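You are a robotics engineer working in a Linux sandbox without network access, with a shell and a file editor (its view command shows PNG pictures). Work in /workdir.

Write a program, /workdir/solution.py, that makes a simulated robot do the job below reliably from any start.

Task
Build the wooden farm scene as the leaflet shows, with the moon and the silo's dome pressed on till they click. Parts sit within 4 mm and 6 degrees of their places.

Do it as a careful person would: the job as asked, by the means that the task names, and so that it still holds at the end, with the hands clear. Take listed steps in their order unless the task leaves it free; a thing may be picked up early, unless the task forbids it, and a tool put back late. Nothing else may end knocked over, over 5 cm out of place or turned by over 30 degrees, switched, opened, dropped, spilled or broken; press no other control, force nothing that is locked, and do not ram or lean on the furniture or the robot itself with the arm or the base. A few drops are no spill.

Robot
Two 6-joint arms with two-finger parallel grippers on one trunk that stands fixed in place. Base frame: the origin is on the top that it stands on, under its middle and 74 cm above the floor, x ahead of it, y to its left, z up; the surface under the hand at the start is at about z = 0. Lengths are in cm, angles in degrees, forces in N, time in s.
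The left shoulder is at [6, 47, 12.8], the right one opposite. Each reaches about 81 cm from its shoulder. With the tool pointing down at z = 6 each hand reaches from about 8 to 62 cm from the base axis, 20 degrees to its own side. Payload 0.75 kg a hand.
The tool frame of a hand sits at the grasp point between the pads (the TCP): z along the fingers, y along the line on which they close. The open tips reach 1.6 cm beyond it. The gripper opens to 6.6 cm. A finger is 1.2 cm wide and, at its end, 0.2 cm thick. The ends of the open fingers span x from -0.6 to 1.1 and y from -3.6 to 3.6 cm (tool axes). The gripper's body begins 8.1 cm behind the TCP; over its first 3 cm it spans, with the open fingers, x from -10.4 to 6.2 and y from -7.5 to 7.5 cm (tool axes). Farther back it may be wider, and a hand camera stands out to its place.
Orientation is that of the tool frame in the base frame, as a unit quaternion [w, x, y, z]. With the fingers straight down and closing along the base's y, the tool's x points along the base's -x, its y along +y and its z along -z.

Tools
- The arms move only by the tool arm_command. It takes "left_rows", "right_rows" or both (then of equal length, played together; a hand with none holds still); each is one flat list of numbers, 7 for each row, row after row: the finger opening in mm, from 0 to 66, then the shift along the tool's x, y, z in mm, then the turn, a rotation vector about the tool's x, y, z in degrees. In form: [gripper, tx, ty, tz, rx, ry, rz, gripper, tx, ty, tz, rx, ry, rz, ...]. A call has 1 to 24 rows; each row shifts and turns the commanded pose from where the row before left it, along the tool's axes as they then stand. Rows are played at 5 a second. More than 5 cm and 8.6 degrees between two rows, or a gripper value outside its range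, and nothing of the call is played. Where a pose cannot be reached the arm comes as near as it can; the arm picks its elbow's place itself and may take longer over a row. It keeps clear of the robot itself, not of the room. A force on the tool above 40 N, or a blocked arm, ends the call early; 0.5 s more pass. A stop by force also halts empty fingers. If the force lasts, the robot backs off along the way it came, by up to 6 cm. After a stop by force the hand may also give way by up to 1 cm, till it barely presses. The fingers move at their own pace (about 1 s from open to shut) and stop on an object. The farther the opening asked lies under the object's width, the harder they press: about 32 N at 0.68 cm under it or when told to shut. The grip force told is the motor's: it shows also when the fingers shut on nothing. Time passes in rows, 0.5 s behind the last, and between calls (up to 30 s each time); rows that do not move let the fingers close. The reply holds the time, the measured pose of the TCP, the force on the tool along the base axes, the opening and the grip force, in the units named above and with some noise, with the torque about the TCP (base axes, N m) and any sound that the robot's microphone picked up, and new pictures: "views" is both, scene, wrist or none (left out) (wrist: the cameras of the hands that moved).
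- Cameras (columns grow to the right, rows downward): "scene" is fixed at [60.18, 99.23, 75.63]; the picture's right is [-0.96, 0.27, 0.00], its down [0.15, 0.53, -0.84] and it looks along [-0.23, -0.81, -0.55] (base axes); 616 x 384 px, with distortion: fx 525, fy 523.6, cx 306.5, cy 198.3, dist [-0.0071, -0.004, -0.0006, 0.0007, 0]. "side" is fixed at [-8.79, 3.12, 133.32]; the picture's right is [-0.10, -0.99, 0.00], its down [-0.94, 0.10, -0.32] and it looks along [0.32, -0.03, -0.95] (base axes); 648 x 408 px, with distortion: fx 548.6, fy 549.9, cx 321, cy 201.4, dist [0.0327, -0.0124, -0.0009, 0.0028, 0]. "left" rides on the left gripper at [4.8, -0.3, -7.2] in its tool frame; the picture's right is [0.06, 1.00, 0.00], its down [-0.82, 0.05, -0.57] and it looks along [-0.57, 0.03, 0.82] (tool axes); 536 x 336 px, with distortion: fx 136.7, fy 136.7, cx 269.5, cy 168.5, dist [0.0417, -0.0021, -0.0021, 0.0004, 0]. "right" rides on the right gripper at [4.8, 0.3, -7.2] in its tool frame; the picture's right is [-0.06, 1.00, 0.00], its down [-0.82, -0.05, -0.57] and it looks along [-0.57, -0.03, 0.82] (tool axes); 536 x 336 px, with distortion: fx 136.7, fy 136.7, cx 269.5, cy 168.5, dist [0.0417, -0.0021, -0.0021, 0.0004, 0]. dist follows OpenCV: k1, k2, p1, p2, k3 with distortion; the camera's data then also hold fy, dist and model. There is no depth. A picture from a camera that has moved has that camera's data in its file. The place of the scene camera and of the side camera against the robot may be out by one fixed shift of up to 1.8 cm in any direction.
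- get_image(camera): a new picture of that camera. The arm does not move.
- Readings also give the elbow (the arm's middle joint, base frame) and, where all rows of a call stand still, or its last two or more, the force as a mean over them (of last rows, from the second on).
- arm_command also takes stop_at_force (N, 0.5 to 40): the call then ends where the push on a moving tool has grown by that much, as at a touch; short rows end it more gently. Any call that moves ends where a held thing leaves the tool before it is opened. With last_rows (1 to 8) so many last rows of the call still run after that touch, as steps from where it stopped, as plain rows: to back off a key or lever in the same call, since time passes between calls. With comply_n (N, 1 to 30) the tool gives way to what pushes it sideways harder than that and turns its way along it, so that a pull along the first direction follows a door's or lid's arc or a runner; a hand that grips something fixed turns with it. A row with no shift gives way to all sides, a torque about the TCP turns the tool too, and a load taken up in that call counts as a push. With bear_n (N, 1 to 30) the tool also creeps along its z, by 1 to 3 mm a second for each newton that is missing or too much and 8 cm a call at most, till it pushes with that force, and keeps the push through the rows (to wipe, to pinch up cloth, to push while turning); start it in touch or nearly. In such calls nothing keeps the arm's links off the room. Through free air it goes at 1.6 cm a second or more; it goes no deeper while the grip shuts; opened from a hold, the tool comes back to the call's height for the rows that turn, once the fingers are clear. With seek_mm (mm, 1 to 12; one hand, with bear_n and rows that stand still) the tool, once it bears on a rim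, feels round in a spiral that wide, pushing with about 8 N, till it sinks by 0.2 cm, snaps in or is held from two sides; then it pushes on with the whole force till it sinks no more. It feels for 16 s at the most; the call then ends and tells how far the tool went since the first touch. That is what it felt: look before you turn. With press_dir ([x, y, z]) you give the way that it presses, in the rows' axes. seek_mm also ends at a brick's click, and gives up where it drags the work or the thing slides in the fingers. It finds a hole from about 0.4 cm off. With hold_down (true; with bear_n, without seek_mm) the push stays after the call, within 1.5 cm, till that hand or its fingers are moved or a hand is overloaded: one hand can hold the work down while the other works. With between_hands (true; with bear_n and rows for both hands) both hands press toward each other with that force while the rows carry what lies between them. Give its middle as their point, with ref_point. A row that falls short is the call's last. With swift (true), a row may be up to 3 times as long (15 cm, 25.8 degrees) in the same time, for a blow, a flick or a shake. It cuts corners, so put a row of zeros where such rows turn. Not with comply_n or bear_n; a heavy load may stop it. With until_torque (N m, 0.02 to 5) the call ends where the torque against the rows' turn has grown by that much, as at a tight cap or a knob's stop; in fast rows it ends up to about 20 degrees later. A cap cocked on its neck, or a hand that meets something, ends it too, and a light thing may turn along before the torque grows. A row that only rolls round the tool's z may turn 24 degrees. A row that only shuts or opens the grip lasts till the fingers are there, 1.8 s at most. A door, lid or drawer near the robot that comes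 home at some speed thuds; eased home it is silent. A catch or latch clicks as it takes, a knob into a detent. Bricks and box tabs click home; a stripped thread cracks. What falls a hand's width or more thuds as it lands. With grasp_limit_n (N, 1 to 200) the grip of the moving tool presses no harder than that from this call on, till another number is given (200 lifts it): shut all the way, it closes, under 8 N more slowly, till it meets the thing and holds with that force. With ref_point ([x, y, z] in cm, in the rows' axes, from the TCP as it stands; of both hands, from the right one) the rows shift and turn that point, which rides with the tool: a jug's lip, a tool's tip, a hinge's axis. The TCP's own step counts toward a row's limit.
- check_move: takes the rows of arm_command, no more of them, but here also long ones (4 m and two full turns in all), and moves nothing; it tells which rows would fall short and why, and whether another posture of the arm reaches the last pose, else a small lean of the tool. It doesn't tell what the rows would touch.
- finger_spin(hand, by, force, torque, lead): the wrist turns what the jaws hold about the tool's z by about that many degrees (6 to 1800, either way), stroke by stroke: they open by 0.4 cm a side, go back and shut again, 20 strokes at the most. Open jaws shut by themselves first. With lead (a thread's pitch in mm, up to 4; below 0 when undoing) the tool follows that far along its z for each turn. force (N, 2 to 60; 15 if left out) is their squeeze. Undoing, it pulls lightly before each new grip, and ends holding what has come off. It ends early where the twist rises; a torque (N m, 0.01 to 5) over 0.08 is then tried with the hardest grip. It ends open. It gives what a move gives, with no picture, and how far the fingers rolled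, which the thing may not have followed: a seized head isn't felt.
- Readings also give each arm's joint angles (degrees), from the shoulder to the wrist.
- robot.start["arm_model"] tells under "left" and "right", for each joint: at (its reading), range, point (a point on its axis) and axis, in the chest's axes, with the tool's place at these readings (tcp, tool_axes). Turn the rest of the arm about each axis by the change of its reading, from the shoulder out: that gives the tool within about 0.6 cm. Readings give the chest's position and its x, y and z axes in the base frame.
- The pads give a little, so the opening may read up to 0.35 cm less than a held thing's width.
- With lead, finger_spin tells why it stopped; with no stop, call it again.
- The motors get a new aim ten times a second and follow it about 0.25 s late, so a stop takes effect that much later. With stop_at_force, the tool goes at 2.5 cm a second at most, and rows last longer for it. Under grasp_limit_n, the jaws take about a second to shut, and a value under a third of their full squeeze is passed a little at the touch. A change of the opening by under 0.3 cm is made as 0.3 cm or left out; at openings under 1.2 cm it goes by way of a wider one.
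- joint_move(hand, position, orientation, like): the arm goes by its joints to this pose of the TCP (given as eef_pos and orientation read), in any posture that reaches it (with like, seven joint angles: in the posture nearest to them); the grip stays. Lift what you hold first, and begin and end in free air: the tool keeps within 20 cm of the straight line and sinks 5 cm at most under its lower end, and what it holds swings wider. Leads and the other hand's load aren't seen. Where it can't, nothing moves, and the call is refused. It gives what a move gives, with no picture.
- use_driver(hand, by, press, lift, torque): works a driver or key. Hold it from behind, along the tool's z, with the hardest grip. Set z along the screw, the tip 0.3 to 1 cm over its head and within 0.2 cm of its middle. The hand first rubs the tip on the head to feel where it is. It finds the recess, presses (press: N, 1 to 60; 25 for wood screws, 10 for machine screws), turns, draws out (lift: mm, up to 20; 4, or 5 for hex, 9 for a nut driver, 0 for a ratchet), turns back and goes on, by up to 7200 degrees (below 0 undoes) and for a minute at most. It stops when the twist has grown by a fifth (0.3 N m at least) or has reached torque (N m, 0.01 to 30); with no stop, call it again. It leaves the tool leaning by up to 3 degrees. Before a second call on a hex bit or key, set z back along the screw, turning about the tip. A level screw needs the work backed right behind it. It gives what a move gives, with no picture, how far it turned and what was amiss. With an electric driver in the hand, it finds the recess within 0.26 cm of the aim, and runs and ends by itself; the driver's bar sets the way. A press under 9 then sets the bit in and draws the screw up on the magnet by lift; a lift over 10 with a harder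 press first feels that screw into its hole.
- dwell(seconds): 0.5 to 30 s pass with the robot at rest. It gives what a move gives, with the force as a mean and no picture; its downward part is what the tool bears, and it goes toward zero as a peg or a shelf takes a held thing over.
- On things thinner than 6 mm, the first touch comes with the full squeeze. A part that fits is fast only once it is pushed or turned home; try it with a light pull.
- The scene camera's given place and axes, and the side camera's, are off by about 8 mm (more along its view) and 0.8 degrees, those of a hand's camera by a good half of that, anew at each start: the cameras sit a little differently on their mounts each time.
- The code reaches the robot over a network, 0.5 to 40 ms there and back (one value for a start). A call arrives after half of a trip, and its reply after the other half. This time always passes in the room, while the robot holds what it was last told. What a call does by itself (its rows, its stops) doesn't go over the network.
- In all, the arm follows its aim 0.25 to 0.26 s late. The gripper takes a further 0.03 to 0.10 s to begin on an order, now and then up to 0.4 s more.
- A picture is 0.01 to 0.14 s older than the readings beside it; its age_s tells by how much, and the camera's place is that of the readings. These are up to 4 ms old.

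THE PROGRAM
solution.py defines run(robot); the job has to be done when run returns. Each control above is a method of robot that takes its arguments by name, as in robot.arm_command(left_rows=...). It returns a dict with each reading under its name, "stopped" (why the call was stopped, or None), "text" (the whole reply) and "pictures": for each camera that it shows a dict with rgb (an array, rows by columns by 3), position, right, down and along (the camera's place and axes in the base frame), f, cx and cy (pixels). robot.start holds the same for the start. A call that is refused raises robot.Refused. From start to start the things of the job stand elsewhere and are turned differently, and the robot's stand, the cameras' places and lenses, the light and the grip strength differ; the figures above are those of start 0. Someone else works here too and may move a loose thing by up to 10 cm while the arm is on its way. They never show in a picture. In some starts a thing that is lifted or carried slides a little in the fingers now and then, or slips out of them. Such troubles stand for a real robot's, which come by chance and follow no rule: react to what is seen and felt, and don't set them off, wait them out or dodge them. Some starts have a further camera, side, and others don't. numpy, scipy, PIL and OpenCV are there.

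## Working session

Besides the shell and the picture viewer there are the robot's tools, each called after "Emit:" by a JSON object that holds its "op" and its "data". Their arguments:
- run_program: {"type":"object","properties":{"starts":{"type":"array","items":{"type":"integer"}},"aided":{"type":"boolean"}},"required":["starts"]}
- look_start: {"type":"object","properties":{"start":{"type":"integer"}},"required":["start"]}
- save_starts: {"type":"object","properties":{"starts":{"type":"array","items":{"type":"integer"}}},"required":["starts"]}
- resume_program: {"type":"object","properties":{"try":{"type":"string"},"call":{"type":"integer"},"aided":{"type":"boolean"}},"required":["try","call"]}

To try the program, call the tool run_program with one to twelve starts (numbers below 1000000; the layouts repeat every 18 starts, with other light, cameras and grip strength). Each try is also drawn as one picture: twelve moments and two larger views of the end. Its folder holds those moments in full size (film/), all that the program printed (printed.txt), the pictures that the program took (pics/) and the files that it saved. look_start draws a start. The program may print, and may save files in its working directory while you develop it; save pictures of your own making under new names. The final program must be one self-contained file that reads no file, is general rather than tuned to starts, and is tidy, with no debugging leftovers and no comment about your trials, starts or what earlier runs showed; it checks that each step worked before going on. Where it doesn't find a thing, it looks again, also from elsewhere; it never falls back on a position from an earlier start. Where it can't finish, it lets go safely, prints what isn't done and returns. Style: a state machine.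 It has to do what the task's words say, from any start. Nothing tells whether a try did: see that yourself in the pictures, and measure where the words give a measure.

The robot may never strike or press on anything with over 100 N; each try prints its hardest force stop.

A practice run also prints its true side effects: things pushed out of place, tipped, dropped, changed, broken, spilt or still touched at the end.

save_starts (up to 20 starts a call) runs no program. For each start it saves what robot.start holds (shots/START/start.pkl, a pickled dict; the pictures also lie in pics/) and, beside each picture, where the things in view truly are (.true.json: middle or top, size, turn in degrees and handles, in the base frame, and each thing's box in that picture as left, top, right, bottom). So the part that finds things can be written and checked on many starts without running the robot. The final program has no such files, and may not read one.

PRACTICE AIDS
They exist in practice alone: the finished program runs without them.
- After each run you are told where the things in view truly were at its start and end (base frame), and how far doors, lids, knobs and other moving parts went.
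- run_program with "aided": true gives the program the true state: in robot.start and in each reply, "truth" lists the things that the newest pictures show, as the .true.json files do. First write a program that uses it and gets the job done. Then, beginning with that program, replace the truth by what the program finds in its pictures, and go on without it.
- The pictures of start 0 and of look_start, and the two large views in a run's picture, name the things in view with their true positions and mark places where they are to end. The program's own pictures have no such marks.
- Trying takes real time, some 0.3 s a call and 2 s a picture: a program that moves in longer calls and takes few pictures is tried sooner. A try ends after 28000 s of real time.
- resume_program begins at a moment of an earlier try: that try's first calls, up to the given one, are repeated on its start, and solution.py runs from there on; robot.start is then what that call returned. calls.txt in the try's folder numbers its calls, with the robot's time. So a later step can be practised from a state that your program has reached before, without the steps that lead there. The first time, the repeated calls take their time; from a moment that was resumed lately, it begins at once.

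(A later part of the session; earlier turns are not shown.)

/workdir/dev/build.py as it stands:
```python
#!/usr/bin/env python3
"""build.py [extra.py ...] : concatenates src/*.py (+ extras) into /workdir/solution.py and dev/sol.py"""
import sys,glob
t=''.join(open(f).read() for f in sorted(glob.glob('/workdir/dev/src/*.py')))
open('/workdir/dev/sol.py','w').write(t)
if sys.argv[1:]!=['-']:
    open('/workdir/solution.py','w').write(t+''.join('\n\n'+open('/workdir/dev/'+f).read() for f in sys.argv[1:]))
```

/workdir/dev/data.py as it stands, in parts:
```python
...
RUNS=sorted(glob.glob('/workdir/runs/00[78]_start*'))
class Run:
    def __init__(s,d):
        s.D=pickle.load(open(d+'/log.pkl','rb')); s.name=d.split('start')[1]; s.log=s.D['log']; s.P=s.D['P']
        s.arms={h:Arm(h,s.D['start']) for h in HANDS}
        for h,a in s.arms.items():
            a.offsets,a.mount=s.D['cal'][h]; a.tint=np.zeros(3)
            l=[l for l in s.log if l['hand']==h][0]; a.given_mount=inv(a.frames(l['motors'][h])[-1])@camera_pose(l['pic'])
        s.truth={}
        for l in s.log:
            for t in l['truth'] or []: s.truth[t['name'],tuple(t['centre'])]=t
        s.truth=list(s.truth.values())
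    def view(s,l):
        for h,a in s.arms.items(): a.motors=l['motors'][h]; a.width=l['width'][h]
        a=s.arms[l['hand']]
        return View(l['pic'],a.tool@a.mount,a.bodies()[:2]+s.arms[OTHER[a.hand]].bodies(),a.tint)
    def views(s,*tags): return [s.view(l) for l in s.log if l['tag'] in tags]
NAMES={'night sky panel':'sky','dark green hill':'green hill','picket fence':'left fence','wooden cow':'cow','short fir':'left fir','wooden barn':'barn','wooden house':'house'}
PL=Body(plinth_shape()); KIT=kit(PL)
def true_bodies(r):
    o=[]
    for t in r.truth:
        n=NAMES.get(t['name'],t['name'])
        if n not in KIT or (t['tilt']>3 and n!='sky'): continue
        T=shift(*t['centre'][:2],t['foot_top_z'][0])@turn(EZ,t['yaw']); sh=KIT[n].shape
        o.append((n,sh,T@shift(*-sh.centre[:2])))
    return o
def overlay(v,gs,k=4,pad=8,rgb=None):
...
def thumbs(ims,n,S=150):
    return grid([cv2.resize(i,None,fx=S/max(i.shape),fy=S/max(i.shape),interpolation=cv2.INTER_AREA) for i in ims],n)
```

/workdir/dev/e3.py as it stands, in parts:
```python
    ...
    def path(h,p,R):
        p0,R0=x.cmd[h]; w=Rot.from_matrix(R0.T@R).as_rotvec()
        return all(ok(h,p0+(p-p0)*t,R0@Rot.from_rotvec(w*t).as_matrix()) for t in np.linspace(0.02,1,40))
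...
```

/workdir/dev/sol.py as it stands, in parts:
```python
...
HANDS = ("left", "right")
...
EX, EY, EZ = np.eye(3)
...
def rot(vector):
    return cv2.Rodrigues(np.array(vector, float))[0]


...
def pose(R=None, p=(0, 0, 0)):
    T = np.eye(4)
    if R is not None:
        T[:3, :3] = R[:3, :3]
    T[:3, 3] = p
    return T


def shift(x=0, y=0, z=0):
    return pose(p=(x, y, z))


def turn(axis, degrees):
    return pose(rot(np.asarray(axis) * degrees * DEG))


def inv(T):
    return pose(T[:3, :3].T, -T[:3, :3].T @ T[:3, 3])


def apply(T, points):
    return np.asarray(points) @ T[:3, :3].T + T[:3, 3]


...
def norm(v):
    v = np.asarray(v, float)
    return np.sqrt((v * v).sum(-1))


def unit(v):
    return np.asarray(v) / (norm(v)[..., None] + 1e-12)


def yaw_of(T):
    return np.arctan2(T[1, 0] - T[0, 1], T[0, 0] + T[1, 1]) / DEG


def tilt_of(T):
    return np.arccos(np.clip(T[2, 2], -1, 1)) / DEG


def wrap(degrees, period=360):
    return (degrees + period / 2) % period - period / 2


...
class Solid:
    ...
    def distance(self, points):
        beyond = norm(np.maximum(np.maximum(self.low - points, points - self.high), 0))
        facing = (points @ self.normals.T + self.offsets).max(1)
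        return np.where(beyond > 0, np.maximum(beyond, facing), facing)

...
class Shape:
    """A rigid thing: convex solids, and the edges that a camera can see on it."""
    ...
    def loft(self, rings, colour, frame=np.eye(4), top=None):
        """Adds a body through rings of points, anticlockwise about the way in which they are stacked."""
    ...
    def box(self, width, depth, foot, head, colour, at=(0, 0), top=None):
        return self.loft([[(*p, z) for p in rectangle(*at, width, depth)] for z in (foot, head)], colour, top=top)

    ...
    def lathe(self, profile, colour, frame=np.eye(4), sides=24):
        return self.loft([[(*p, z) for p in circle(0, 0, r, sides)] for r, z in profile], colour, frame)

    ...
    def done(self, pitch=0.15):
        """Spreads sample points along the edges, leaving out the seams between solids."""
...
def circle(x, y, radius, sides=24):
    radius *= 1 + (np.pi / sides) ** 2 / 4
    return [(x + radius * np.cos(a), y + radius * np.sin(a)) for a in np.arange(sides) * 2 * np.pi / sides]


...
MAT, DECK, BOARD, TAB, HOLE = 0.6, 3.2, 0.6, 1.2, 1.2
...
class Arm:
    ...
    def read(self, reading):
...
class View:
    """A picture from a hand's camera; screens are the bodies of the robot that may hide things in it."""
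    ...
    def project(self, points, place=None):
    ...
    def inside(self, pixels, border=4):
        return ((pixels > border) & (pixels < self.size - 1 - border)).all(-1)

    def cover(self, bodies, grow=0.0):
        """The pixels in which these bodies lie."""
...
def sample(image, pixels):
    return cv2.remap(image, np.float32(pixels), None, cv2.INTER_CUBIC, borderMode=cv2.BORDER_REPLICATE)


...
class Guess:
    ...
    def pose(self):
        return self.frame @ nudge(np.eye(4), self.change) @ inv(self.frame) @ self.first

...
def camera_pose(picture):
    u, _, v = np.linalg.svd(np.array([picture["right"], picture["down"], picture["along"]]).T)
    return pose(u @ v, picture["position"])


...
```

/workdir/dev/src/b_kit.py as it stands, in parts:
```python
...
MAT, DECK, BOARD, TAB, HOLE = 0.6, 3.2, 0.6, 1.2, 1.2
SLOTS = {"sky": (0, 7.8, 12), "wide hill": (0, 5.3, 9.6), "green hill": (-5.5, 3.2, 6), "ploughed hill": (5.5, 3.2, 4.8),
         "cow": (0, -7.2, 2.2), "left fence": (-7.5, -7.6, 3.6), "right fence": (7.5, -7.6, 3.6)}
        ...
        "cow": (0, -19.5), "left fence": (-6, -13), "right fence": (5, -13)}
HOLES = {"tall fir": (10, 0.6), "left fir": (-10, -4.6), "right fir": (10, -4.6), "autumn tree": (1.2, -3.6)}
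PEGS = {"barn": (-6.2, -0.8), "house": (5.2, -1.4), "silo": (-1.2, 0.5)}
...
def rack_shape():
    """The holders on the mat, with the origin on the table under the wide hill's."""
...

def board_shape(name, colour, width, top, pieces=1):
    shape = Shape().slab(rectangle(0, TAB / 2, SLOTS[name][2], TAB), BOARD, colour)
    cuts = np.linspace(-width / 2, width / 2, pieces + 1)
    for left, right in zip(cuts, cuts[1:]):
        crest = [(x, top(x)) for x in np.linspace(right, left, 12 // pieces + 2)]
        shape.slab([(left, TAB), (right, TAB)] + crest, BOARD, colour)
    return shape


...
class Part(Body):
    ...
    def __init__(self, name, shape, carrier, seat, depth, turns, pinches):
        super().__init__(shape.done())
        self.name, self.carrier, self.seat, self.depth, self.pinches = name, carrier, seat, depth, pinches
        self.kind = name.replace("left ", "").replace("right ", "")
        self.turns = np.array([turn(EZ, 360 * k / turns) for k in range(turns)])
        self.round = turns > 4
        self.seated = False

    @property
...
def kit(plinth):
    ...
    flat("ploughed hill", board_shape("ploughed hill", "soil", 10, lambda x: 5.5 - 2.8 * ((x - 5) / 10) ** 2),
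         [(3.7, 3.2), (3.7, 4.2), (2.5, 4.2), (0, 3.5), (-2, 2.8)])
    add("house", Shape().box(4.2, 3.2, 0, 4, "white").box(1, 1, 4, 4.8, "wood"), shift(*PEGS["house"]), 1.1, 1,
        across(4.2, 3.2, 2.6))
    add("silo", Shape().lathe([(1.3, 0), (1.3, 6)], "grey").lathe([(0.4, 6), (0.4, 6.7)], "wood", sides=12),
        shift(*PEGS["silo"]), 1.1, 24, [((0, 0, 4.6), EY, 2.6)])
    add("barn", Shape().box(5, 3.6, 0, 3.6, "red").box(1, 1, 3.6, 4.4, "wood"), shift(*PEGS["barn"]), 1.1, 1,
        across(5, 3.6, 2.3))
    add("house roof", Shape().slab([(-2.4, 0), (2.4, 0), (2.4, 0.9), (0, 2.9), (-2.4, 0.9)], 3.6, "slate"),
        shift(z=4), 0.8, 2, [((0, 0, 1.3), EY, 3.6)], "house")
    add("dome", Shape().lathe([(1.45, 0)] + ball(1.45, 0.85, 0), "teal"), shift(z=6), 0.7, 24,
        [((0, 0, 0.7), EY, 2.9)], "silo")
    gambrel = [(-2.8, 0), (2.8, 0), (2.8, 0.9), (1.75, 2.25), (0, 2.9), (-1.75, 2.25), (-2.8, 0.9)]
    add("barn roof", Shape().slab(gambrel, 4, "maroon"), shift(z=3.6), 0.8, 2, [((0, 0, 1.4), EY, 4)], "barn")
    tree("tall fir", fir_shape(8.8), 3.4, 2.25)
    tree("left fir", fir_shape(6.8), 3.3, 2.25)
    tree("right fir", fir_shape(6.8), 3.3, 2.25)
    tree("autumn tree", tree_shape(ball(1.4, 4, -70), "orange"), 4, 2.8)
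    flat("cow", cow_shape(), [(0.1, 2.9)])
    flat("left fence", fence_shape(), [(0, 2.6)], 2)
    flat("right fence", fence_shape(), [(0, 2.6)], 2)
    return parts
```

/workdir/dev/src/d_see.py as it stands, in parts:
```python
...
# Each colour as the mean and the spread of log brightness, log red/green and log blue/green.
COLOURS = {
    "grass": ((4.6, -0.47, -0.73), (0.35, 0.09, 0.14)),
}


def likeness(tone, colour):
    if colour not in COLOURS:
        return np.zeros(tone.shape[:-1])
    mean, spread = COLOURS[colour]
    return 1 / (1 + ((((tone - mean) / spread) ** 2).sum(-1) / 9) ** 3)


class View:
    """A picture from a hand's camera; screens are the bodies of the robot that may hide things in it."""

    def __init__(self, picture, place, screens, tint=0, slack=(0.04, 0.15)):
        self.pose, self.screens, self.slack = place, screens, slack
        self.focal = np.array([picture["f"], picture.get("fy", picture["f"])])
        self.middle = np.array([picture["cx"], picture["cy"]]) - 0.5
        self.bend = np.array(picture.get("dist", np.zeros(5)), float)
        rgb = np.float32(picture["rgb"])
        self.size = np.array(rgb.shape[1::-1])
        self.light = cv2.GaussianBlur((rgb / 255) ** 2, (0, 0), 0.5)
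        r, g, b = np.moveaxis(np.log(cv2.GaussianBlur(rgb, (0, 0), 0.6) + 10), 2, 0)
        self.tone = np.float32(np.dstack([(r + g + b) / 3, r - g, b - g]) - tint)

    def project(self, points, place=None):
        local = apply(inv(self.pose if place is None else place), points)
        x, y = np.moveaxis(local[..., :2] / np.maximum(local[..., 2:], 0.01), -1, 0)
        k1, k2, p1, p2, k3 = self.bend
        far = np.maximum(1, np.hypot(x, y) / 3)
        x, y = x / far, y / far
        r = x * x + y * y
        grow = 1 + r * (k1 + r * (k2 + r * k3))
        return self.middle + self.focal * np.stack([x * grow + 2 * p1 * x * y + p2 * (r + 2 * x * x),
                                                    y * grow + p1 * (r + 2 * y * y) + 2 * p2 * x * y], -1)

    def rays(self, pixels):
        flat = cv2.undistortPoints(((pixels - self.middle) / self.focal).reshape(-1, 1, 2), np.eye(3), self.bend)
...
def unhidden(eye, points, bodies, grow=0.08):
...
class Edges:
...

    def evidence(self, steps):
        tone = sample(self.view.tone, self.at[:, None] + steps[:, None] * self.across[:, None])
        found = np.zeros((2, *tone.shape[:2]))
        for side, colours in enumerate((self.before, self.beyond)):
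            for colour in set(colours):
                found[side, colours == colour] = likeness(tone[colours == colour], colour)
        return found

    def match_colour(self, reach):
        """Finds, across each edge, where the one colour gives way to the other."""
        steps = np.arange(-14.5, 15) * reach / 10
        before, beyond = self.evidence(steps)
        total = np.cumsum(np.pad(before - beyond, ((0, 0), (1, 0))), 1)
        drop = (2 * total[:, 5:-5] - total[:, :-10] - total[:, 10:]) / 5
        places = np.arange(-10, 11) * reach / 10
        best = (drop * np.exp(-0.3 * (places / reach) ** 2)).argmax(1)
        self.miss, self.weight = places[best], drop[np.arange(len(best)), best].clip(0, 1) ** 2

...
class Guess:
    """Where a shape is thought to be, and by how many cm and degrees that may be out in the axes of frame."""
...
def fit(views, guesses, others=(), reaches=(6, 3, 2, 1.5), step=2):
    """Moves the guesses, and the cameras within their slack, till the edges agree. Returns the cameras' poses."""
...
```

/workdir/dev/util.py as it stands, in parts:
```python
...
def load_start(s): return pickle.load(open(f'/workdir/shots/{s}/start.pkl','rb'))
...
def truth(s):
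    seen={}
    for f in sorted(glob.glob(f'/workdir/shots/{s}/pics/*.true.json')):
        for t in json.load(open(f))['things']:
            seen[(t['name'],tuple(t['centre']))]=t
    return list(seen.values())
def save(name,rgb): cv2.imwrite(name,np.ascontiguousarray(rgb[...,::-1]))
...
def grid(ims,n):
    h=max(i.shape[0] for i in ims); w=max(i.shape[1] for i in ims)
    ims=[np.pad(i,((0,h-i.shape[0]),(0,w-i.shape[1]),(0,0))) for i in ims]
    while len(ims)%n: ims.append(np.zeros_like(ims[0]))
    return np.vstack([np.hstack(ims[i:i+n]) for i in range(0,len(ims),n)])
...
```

```bash
cd /workdir/dev && cat > o4.py <<'E'
from data import *
PT=[]
for d in [RUNS[i] for i in (0,1,2,3,5,6,8)]:
    r=Run(d); B=true_bodies(r); t=[t for t in r.truth if 'plinth' in t['name']][0]; X=r.P@inv(shift(*t['centre'][:2],DECK)@turn(EZ,t['yaw'])); W=X@[T for n,_,T in B if n=='wide hill'][0]@shift(z=-.6)
    vs=sorted([v for v in r.views('survey','near')],key=lambda v:norm(v.pose[:3,3]-apply(W,(78,0,4))))[:6]; M=[np.float32(v.cover(v.screens[:2],.2)) for v in vs]
    for k in range(3):
        v=vs[k]; eye=v.pose[:3,3]; c=unit(apply(W,(79,-1,4))-eye); a=unit(np.cross(c,EZ)); b=np.cross(c,a); U,V=np.meshgrid(*[np.linspace(-.6,.6,150)]*2); R=unit(c+U[...,None]*a+V[...,None]*b); ds=np.arange(12,45,.3); S=[]
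        def get(j,P):
            px=vs[j].project(P); ok=cv2.erode(np.uint8(vs[j].inside(px)&(sample(M[j],px)<.1)),np.ones((11,11)))>0; g=sample(vs[j].tone,px)[...,0]; return g-cv2.blur(g,(11,11)),ok
        g0,ok0=get(k,eye+R*20); s0=np.sqrt(cv2.blur(g0*g0,(11,11)))
        for dd in ds:
            N=[]
            for j in range(len(vs)):
                if j!=k: g,ok=get(j,eye+R*dd); N.append(ok*cv2.blur(g*g0,(11,11))/(s0*np.sqrt(cv2.blur(g*g,(11,11)))+1e-4))
            S.append(np.sort(N,0)[-2:].mean(0))
        S=np.array(S); m=ok0&(S.max(0)>.82)&(s0>.03); PT.append(apply(inv(W),(eye+R*ds[S.argmax(0)][...,None])[m]))
P=np.vstack(PT); H=np.full((14,12),-1)
for i,y in enumerate(range(12,-16,-2)):
    for j,x in enumerate(range(68,92,2)):
        z=P[(abs(P[:,0]-x)<1)&(abs(P[:,1]-y)<1),2]
        if len(z)>25: H[i,j]=np.percentile(z,85).round()
print(H)
E
python3 -W ignore o4.py
```

```text
[[ 2  3 -1 -1 -1 -1 -1 -1 -1 -1 -1 -1]
 [ 7  2 -1 -1 -1 -1 -1 -1 -1 -1 -1 -1]
 [ 5  1 -1 -1 -1 -1 -1 -1 -1 -1 -1 -1]
 [ 6  1 -1 -1 -1 -1 -1 -1 -1 -1 -1 -1]
 [ 1  1 -1 -1 -1 -1 -1 -1 -1 -1 -1 -1]
 [ 1  0  1 -1 -1 -1 -1 -1 -1 -1 -1 -1]
 [ 1  0  1 -1 -1 -1 -1 -1 -1 -1 -1 -1]
 [-1  0  2 -1 -1 -1 -1 -1 -1 -1 -1 -1]
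 [-1 -1  0  0 -1 -1 -1 -1 -1 -1 -1 -1]
 [ 4 -1 -1 -1 -1 -1 -1 -1 -1 -1 -1 -1]
 [ 4 -1 -1 -1 -1 -1 -1 -1 -1 -1 -1 -1]
 [ 4 -1 -1 -1 -1 -1 -1 -1 -1 -1 -1 -1]
 [-1 -1 -1 -1 -1 -1 -1 -1 -1 -1 -1 -1]
 [-1 -1 -1 -1 -1 -1 -1 -1 -1 -1 -1 -1]]
```

```bash
cd /workdir/dev && python3 -W ignore -c "
from data import *
ims=[]; seen=[]
for s in range(18):
  t=[t for t in truth(s) if t['name']=='wide hill'][0]; W=shift(*t['centre'][:2])@turn(EZ,t['yaw'])
  for c,p in load_start(s)['pictures'].items():
    if c in HANDS or any(norm(p['position']-q)<35 for q in seen): continue
    v=View(p,camera_pose(p),[]); m=v.project(apply(W,(80,-2,4))).astype(int)
    if not v.inside(m,40): continue
    seen.append(p['position']); print(s,c,apply(inv(W),p['position']).round()); k=3; im=up(p['rgb'],k).copy()
    for z,r,col in((0,10.5,(0,0,255)),(5,9,(0,200,255)),(10,5,(255,0,255))): cv2.polylines(im,[((v.project(apply(W,[(*q,z) for q in circle(80,-2,r)]))+.5)*k).astype('i4')],True,col)
    ims.append(im[max(0,m[1]-45)*k:(m[1]+45)*k,max(0,m[0]-45)*k:(m[0]+45)*k])
save('/tmp/a.png',grid(ims[:10],5))"
```

```text
0 scene [-74.  21.  76.]
0 side [ 22. -48. 133.]
2 scene [-18.  22.  82.]
2 side [-117. -100.  145.]
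4 scene [-43. -87.  82.]
7 side [-103.  -64.   97.]
8 side [-51. -41. 107.]
9 side [-65. -84. 131.]
12 side [ 16. -29. 104.]
17 scene [-25. -63.  62.]
```

View /tmp/a.png

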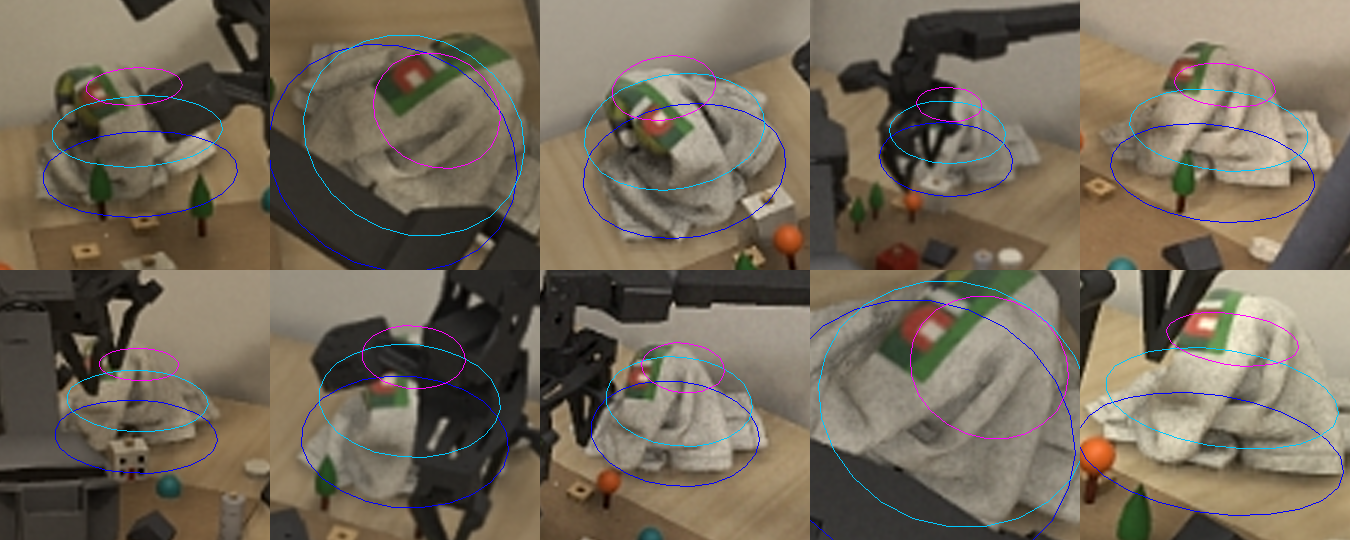

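```bash
cd /workdir/dev && python3 - <<'E'
s=open('src/d_see.py').read()
a=s.index('COLOURS = {'); b=s.index('class View')
s=s[:a]+'''COLOURS = {
    "grass": ((4.55, -0.49, -0.74), (0.35, 0.09, 0.14)),
    "fir": ((3.9, -0.47, -0.7), (0.25, 0.14, 0.17)),
    "pine": ((3.95, -0.5, -0.47), (0.3, 0.18, 0.1)),
    "lime": ((4.35, 0.05, -1.28), (0.3, 0.07, 0.25)),
    "teal": ((4.2, -0.95, 0.0), (0.35, 0.3, 0.08)),
    "navy": ((3.7, 0.02, 0.3), (0.3, 0.07, 0.09)),
    "red": ((4.35, 1.0, -0.3), (0.4, 0.19, 0.12)),
    "maroon": ((4.27, 0.63, -0.33), (0.35, 0.11, 0.11)),
    "soil": ((4.1, 0.8, -0.42), (0.35, 0.18, 0.12)),
    "orange": ((4.45, 0.75, -0.85), (0.3, 0.14, 0.18)),
    "bark": ((3.7, 0.5, -0.5), (0.3, 0.18, 0.2)),
    "hole": ((3.8, -0.1, -0.6), (0.35, 0.25, 0.25)),
    "black": ((3.6, 0.05, -0.1), (0.3, 0.08, 0.1)),
    "slate": ((4.15, 0.02, -0.03), (0.22, 0.04, 0.06)),
    "grey": ((4.85, 0.04, -0.08), (0.3, 0.04, 0.06)),
    "white": ((5.1, 0.07, -0.16), (0.3, 0.05, 0.07)),
    "cream": ((5.25, 0.06, -0.16), (0.25, 0.04, 0.06)),
    "sand": ((5.1, 0.19, -0.43), (0.25, 0.06, 0.07)),
    "wood": ((4.8, 0.25, -0.42), (0.4, 0.1, 0.14)),
    "mat": ((4.72, 0.195, -0.295), (0.25, 0.03, 0.04)),
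    "table": ((5.12, 0.115, -0.245), (0.22, 0.022, 0.03)),
}


def likeness(tone, colour, distinct=False):
    """From 0 to 1, how much these tones look like colour; if distinct, rather than like the ground."""
    def off(name):
        return (((tone - COLOURS[name][0]) / COLOURS[name][1]) ** 2).sum(-1)

    if colour not in COLOURS:
        return np.zeros(tone.shape[:-1])
    own = off(colour)
    alike = 1 / (1 + (own / 9) ** 3)
    return alike / (1 + np.exp(np.clip(own - np.minimum(off("mat"), off("table")) + 3, -40, 40) / 2)) if distinct else alike


'''+s[b:]
s=s.replace("def evidence(self, steps):","def evidence(self, steps, distinct=False):").replace("likeness(tone[colours == colour], colour)","likeness(tone[colours == colour], colour, distinct)").replace("before, beyond = self.evidence(steps)","before, beyond = self.evidence(steps, True)")
s+='''

def colour_cast(sightings, plinth):
    """How far a camera's tones lie from the usual ones, judged on the plinth's grey disc and its path."""
    spots = [(*p, 0) for p in circle(*PEGS["silo"], 0.88, 8)] + [(-2.75, y, 0) for y in (-8.4, -7.9, -7.4, -6.9)]
    usual = np.array([(0.01, -0.05)] * 8 + [(0.19, -0.43)] * 4)
    casts = [sample(e.view.tone, e.view.project(apply(plinth, spots), e.place)[None])[0, :, 1:] - usual for e in sightings]
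    return np.array([0, *np.median(np.vstack(casts), 0)])


def rests(part):
    """The poses in which a part lies still with its middle over the origin, the upright one first."""
    hulls = [ConvexHull(solid.corners) for solid in part.shape.solids]
    weight = np.average([solid.corners.mean(0) for solid in part.shape.solids], 0, [hull.volume for hull in hulls])
    planes = np.unique(ConvexHull(part.shape.corners).equations.round(4), axis=0)
    found, kinds = [], []
    for *down, offset in planes[np.argsort(planes[:, 2])]:
        under = weight - np.multiply(down, weight @ down + offset)
        kind = np.array([np.hypot(*down[:2]), down[2]] if part.round else down)
        if (planes[:, :3] @ under + planes[:, 3]).max() < 0.01 and all(norm(kind - other) > 0.4 for other in kinds):
            kinds.append(kind)
            axis = np.cross(down, -EZ)
            T = pose(rot((unit(axis) if norm(axis) > 1e-3 else EY) * np.arccos(np.clip(-down[2], -1, 1))))
            found.append(shift(*-apply(T, part.shape.centre)[:2], -offset) @ T)
    return found


def showing(views, point, others, most=3):
    """The nearest of these views in which point is in sight."""
    good = [v for v in views if v.inside(v.project(point), 8) and unhidden(v.pose[:3, 3], point[None], v.screens + others)[0]]
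    return sorted(good, key=lambda v: norm(v.pose[:3, 3] - point))[:most]


def blots(views, colour, radius, points, most):
    """Those of these points at which the views best agree on a blot of this colour and size."""
    total, weights = np.zeros(len(points)), np.full(len(points), 0.5 / 35 ** 3)
    for view in views:
        sums = cv2.integral(likeness(view.tone, colour, True))
        pixels, way = view.project(points), points - view.pose[:3, 3]
        half = np.sqrt(sum((view.project(points + radius * axis) - pixels) ** 2 for axis in np.eye(3)))

        def mean(scale):
            (a, b), (c, d) = (np.clip(pixels + k * scale * half + 0.5, 0, view.size).round().astype(int).T for k in (-1, 1))
            return (sums[d, c] - sums[b, c] - sums[d, a] + sums[b, a]) / np.maximum((c - a) * (d - b), 1)

        weight = view.inside(pixels) * unhidden(view.pose[:3, 3], points, view.screens, 0.3) / norm(way) ** 3
        total += weight * (mean(0.7) - mean(2))
        weights += weight
    merit, found = total / weights, []
    while len(found) < most and merit.max() > 0.05:
        found.append(merit.argmax())
        merit[norm(points - points[found[-1]]) < 2.5] = 0
    return found


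def resemblance(guess, colour):
    """How well a fitted guess shows both its edges and its colour."""
    inner = []
    for e in guess.edges:
        own = e.at[e.outline & (e.before == colour)]
        if len(own):
            inner.append(likeness(sample(e.view.tone, (own + (own.mean(0) - own) * 0.35)[None]), colour)[0])
    return guess.quality * np.sqrt(np.concatenate(inner).mean()) if inner else 0


def search(part, views, ground, others, fallen=True):
    """Looks for a part on these points of the ground. Returns its resemblance and its pose."""
    best = 0, None
    for number, rest in enumerate(rests(part)[:None if fallen else 1]):
        height = apply(rest, part.bulk.centre)[2]
        span = 1 if part.round and abs(rest[2, 2]) > 0.99 else 180 if number == 0 else 360
        for k in blots(views, part.colour, np.median(part.bulk.high - part.bulk.low) / 2, ground + height * EZ, 4):
            near = showing(views, ground[k] + height * EZ, others)
            guesses = [Guess(part.shape, shift(*ground[k]) @ turn(EZ, yaw) @ shift(*-apply(rest, part.bulk.centre)[:2]) @ rest,
                             (1, 1, 0.3, 4, 4, 15), shift(*ground[k]) @ shift(z=height)) for yaw in range(0, span, 30)]
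            for guess in guesses if near else ():
                fit(near, [guess], others, (5, 3, 3), 3)
            for guess in sorted(guesses, key=lambda g: -g.quality)[:2] if near else ():
                fit(near, [guess], others, (3, 2, 2, 1.5))
                best = max(best, (resemblance(guess, part.colour) - 0.06 * bool(number), guess.pose), key=lambda b: b[0])
        if best[0] > 0.62:
            break
    return best
'''
open('src/d_see.py','w').write(s)
s=open('src/b_kit.py').read()
s=s.replace('''        self.seated = False
''','''        number = np.argmax([np.prod(solid.high - solid.low) for solid in shape.solids])
        self.bulk = shape.solids[number]
        self.colour = next(colour for _, _, colour, owner in shape.faces if owner == number)
        self.seated = False
''')
s=s.replace('''def board_shape(''','''def table_things():
    """The mat, and the room to leave for the leaflet and the kit's bag, in the rack's axes."""
    mat = Shape().box(80, 34, 0, MAT, "mat", (27, -6.6))
    leaflet = Shape().loft([[(x, 13, 0), (x, 30, 0), (x, 28.6, 27)] for x in (1, 53)], "white")
    bag = Shape().loft([[(*p, z) for p in circle(81, y, r, 10)] for y, r, z in ((-1.5, 11, 0), (-1, 9.5, 4), (1, 5.5, 13))], "grey")
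    return mat.done(5), leaflet.done(20), bag.done(20)


def fixtures():
    """The table, the mast and the arms' feet, in the base frame."""
    shapes = [Shape().box(110, 170, -5, 0, "table", (35, 0)), Shape().lathe([(6, 0), (6, 70)], "black", sides=8)]
    for y in (-47, 47):
        shapes.append(Shape().lathe([(10.5, 0), (10.5, 2.5)], "black", shift(6, y), 8).lathe([(7, 2.5), (6, 12)], "black", shift(6, y), 8))
    return [(shape.done(50), np.eye(4)) for shape in shapes]


def board_shape(''')
open('src/b_kit.py','w').write(s)
s=open('data.py').read()
s=s.replace('''    def view(s,l):''','''        for h,a in s.arms.items():
            E=[]
            for l in s.log:
                if l['tag']=='cal' and l['hand']==h: v=s.view(l); E.append(type('E',(),dict(view=v,place=v.pose)))
            a.tint=colour_cast(E,s.P)
        t=[t for t in s.truth if 'plinth' in t['name']][0]; s.X=s.P@inv(shift(*t['centre'][:2],DECK)@turn(EZ,t['yaw']))
        t=[t for t in s.truth if 'wide' in t['name']][0]; s.W=s.X@shift(*t['centre'][:2])@turn(EZ,t['yaw'])
    def view(s,l):''')
open('data.py','w').write(s)
E
python3 build.py -; cat > t2.py <<'E'
from data import *
ORDER=['dome','autumn tree','barn','barn roof','tall fir','left fir','right fir','house roof','silo','house','moon']
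print({n:[round(tilt_of(T)) for T in rests(KIT[n])] for n in ORDER+['cow','left fence']})
ims=[]; FOUND={}
for d in RUNS:
    r=Run(d); vs=r.views('survey'); t0=time.time()
    mat,leaf,bag=table_things(); others=[(PL.shape,r.P),(leaf,r.W),(bag,r.W),(rack_shape(),r.W)]+fixtures()[1:]+[(s,r.X@T) for n,s,T in true_bodies(r) if n in SLOTS]
    G=np.mgrid[5:67:.7,-48:22:.7,0:1].reshape(3,-1).T; G[:,2]=MAT*(mat.solids[0].distance(apply(inv(r.W),G)*[1,1,0]+[0,0,.3])<0); o=[]
    def prune(G,bodies):
        for s,T in bodies:
            for so in s.solids: G=G[so.distance(apply(inv(T),G+[0,0,.8]))>.3]
        return G
    G=prune(G,others); F=FOUND[r.name]={}
    for n in ORDER:
        p=KIT[n]; q,T=search(p,vs,G,others)
        if T is None: o.append(f'{n}: none'); continue
        c=apply(inv(r.X)@T,p.shape.centre); ts=[t for t in r.truth if NAMES.get(t['name'],t['name'])==n.replace('right','left')]; e=''
        if ts:
            t=min(ts,key=lambda t:norm(c-t['centre'])); dy=wrap(yaw_of(T)-t['yaw'],180)*(not p.round); dt=tilt_of(T)-t['tilt']
            if norm(c-t['centre'])>.35 or abs(dy)>4 or abs(dt)>5: e=f" !{n} {norm(c-t['centre']):.1f} y{dy:.0f} t{dt:.0f}/{t['tilt']}"
        if e or n in('moon','silo'):
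            g=Guess(p.shape,T,np.zeros(6)); nv=showing(vs,apply(T,p.bulk.centre),others)
            if nv: fit(nv,[g],others,(1.5,)); ims.append(overlay(nv[0],[g]))
        o.append(f'{q:.2f}{e}'); others.append((p.shape,T)); G=prune(G,others[-1:]); F[n]=T
    print(r.name,' | '.join(o),round(time.time()-t0))
pickle.dump(FOUND,open('found.pkl','wb')); save('/tmp/a.png',thumbs(ims,12,100))
E
python3 t2.py
```

```text
{'dome': [0, 167], 'autumn tree': [0, 75, 125, 153, 180], 'barn': [0, 90, 90, 90, 90, 148, 148, 158, 158], 'barn roof': [0, 90, 90, 160, 160], 'tall fir': [0, 97, 180], 'left fir': [0, 102, 180], 'right fir': [0, 102, 180], 'house roof': [0, 90, 90, 140, 140], 'silo': [0, 90, 180], 'house': [0, 90, 90, 90, 90, 144, 144, 153, 153, 180], 'moon': [0, 90, 180], 'cow': [0, 70, 90, 90, 90, 119, 169], 'left fence': [0, 45, 45, 90, 90, 90, 90, 180]}
18 0.93 | 0.76 !autumn tree 0.5 y-0 t1/76 | 0.76 | 0.83 !barn roof 0.4 y-0 t1/0 | 0.82 | 0.87 !left fir 0.4 y0 t1/0 | 0.75 !right fir 0.5 y-0 t1/0 | 0.57 !house roof 0.4 y-0 t3/0 | 0.67 | 0.88 !house 0.4 y-0 t1/0 | 0.51 10
19 0.79 | 0.91 | 0.84 | 0.80 | 0.80 | 0.89 | 0.87 | 0.71 | 0.67 | 0.79 | 0.56 6
21 0.94 | 0.61 | 0.83 !barn 1.0 y-3 t180/0 | 0.86 | 0.80 | 0.91 | 0.84 | 0.60 | 0.58 | 0.81 | 0.54 23
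23 0.78 | 0.76 !autumn tree 0.4 y0 t1/0 | 0.84 | 0.81 | 0.68 | 0.83 | 0.64 | 0.63 | 0.65 | 0.82 | 0.52 5
25 0.92 | 0.75 | 0.82 | 0.68 | 0.61 | 0.85 | 0.83 | 0.64 | 0.73 | 0.69 !house 0.4 y-1 t88/0 | 0.65 6
26 0.93 | 0.89 | 0.80 | 0.69 | 0.85 | 0.91 | 0.86 | 0.59 | 0.69 | 0.84 !house 0.4 y1 t-2/10 | 0.65 8
27 0.87 | 0.77 | 0.81 | 0.72 | 0.72 | 0.89 | 0.88 | 0.52 !house roof 0.4 y1 t-8/11 | 0.58 | 0.81 | 0.55 9
28 0.89 | 0.80 | 0.81 !barn 0.7 y61 t179/0 | 0.80 | 0.84 | 0.80 | 0.63 | 0.62 | 0.67 | 0.88 | 0.49 14
30 0.82 | 0.73 | 0.85 | 0.87 | 0.80 | 0.90 | 0.87 | 0.65 | 0.29 | 0.88 | 0.52 6
```

View /tmp/a.png

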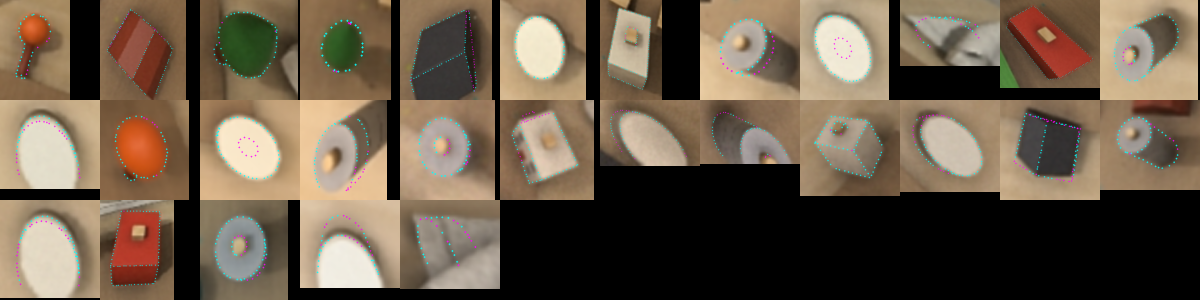

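```bash
cd /workdir/dev && python3 -c "
from data import *
L=pickle.load(open('/workdir/runs/003_start3/log.pkl','rb')); C=pickle.load(open('cams3.pkl','rb')); F=pickle.load(open('found.pkl','rb')); m=F['21']['moon'][:3,3]; print(m); ims=[]
for l,T in zip(L,C):
    v=View(l['pictures']['right'],T,[]); c=v.project(m).astype(int); d=norm(m-T[:3,3])
    if v.inside(c,30) and d<24 and c[1]<170: print(d.round(),(T[:3,3]-m).round()); ims.append(up(l['pictures']['right']['rgb'][c[1]-30:c[1]+30,c[0]-30:c[0]+30][::-1,::-1],3))
for k in (0,5,7):
  r=Run(RUNS[k]); m=F[r.name]['moon' if k==5 else 'silo'][:3,3]; m[2]=.5
  for l in r.log[16:]:
    v=r.view(l); c=v.project(m).astype(int); d=norm(m-v.pose[:3,3])
    if v.inside(c,30) and d<26 and c[1]<170: ims.append(up(l['pic']['rgb'][c[1]-30:c[1]+30,c[0]-30:c[0]+30][::-1,::-1],3))
save('/tmp/a.png',grid(ims[:14],7))"
```

```text
[ 11.99411612 -29.15171434  -0.10146733]
21.0 [ 6. 14. 15.]
```

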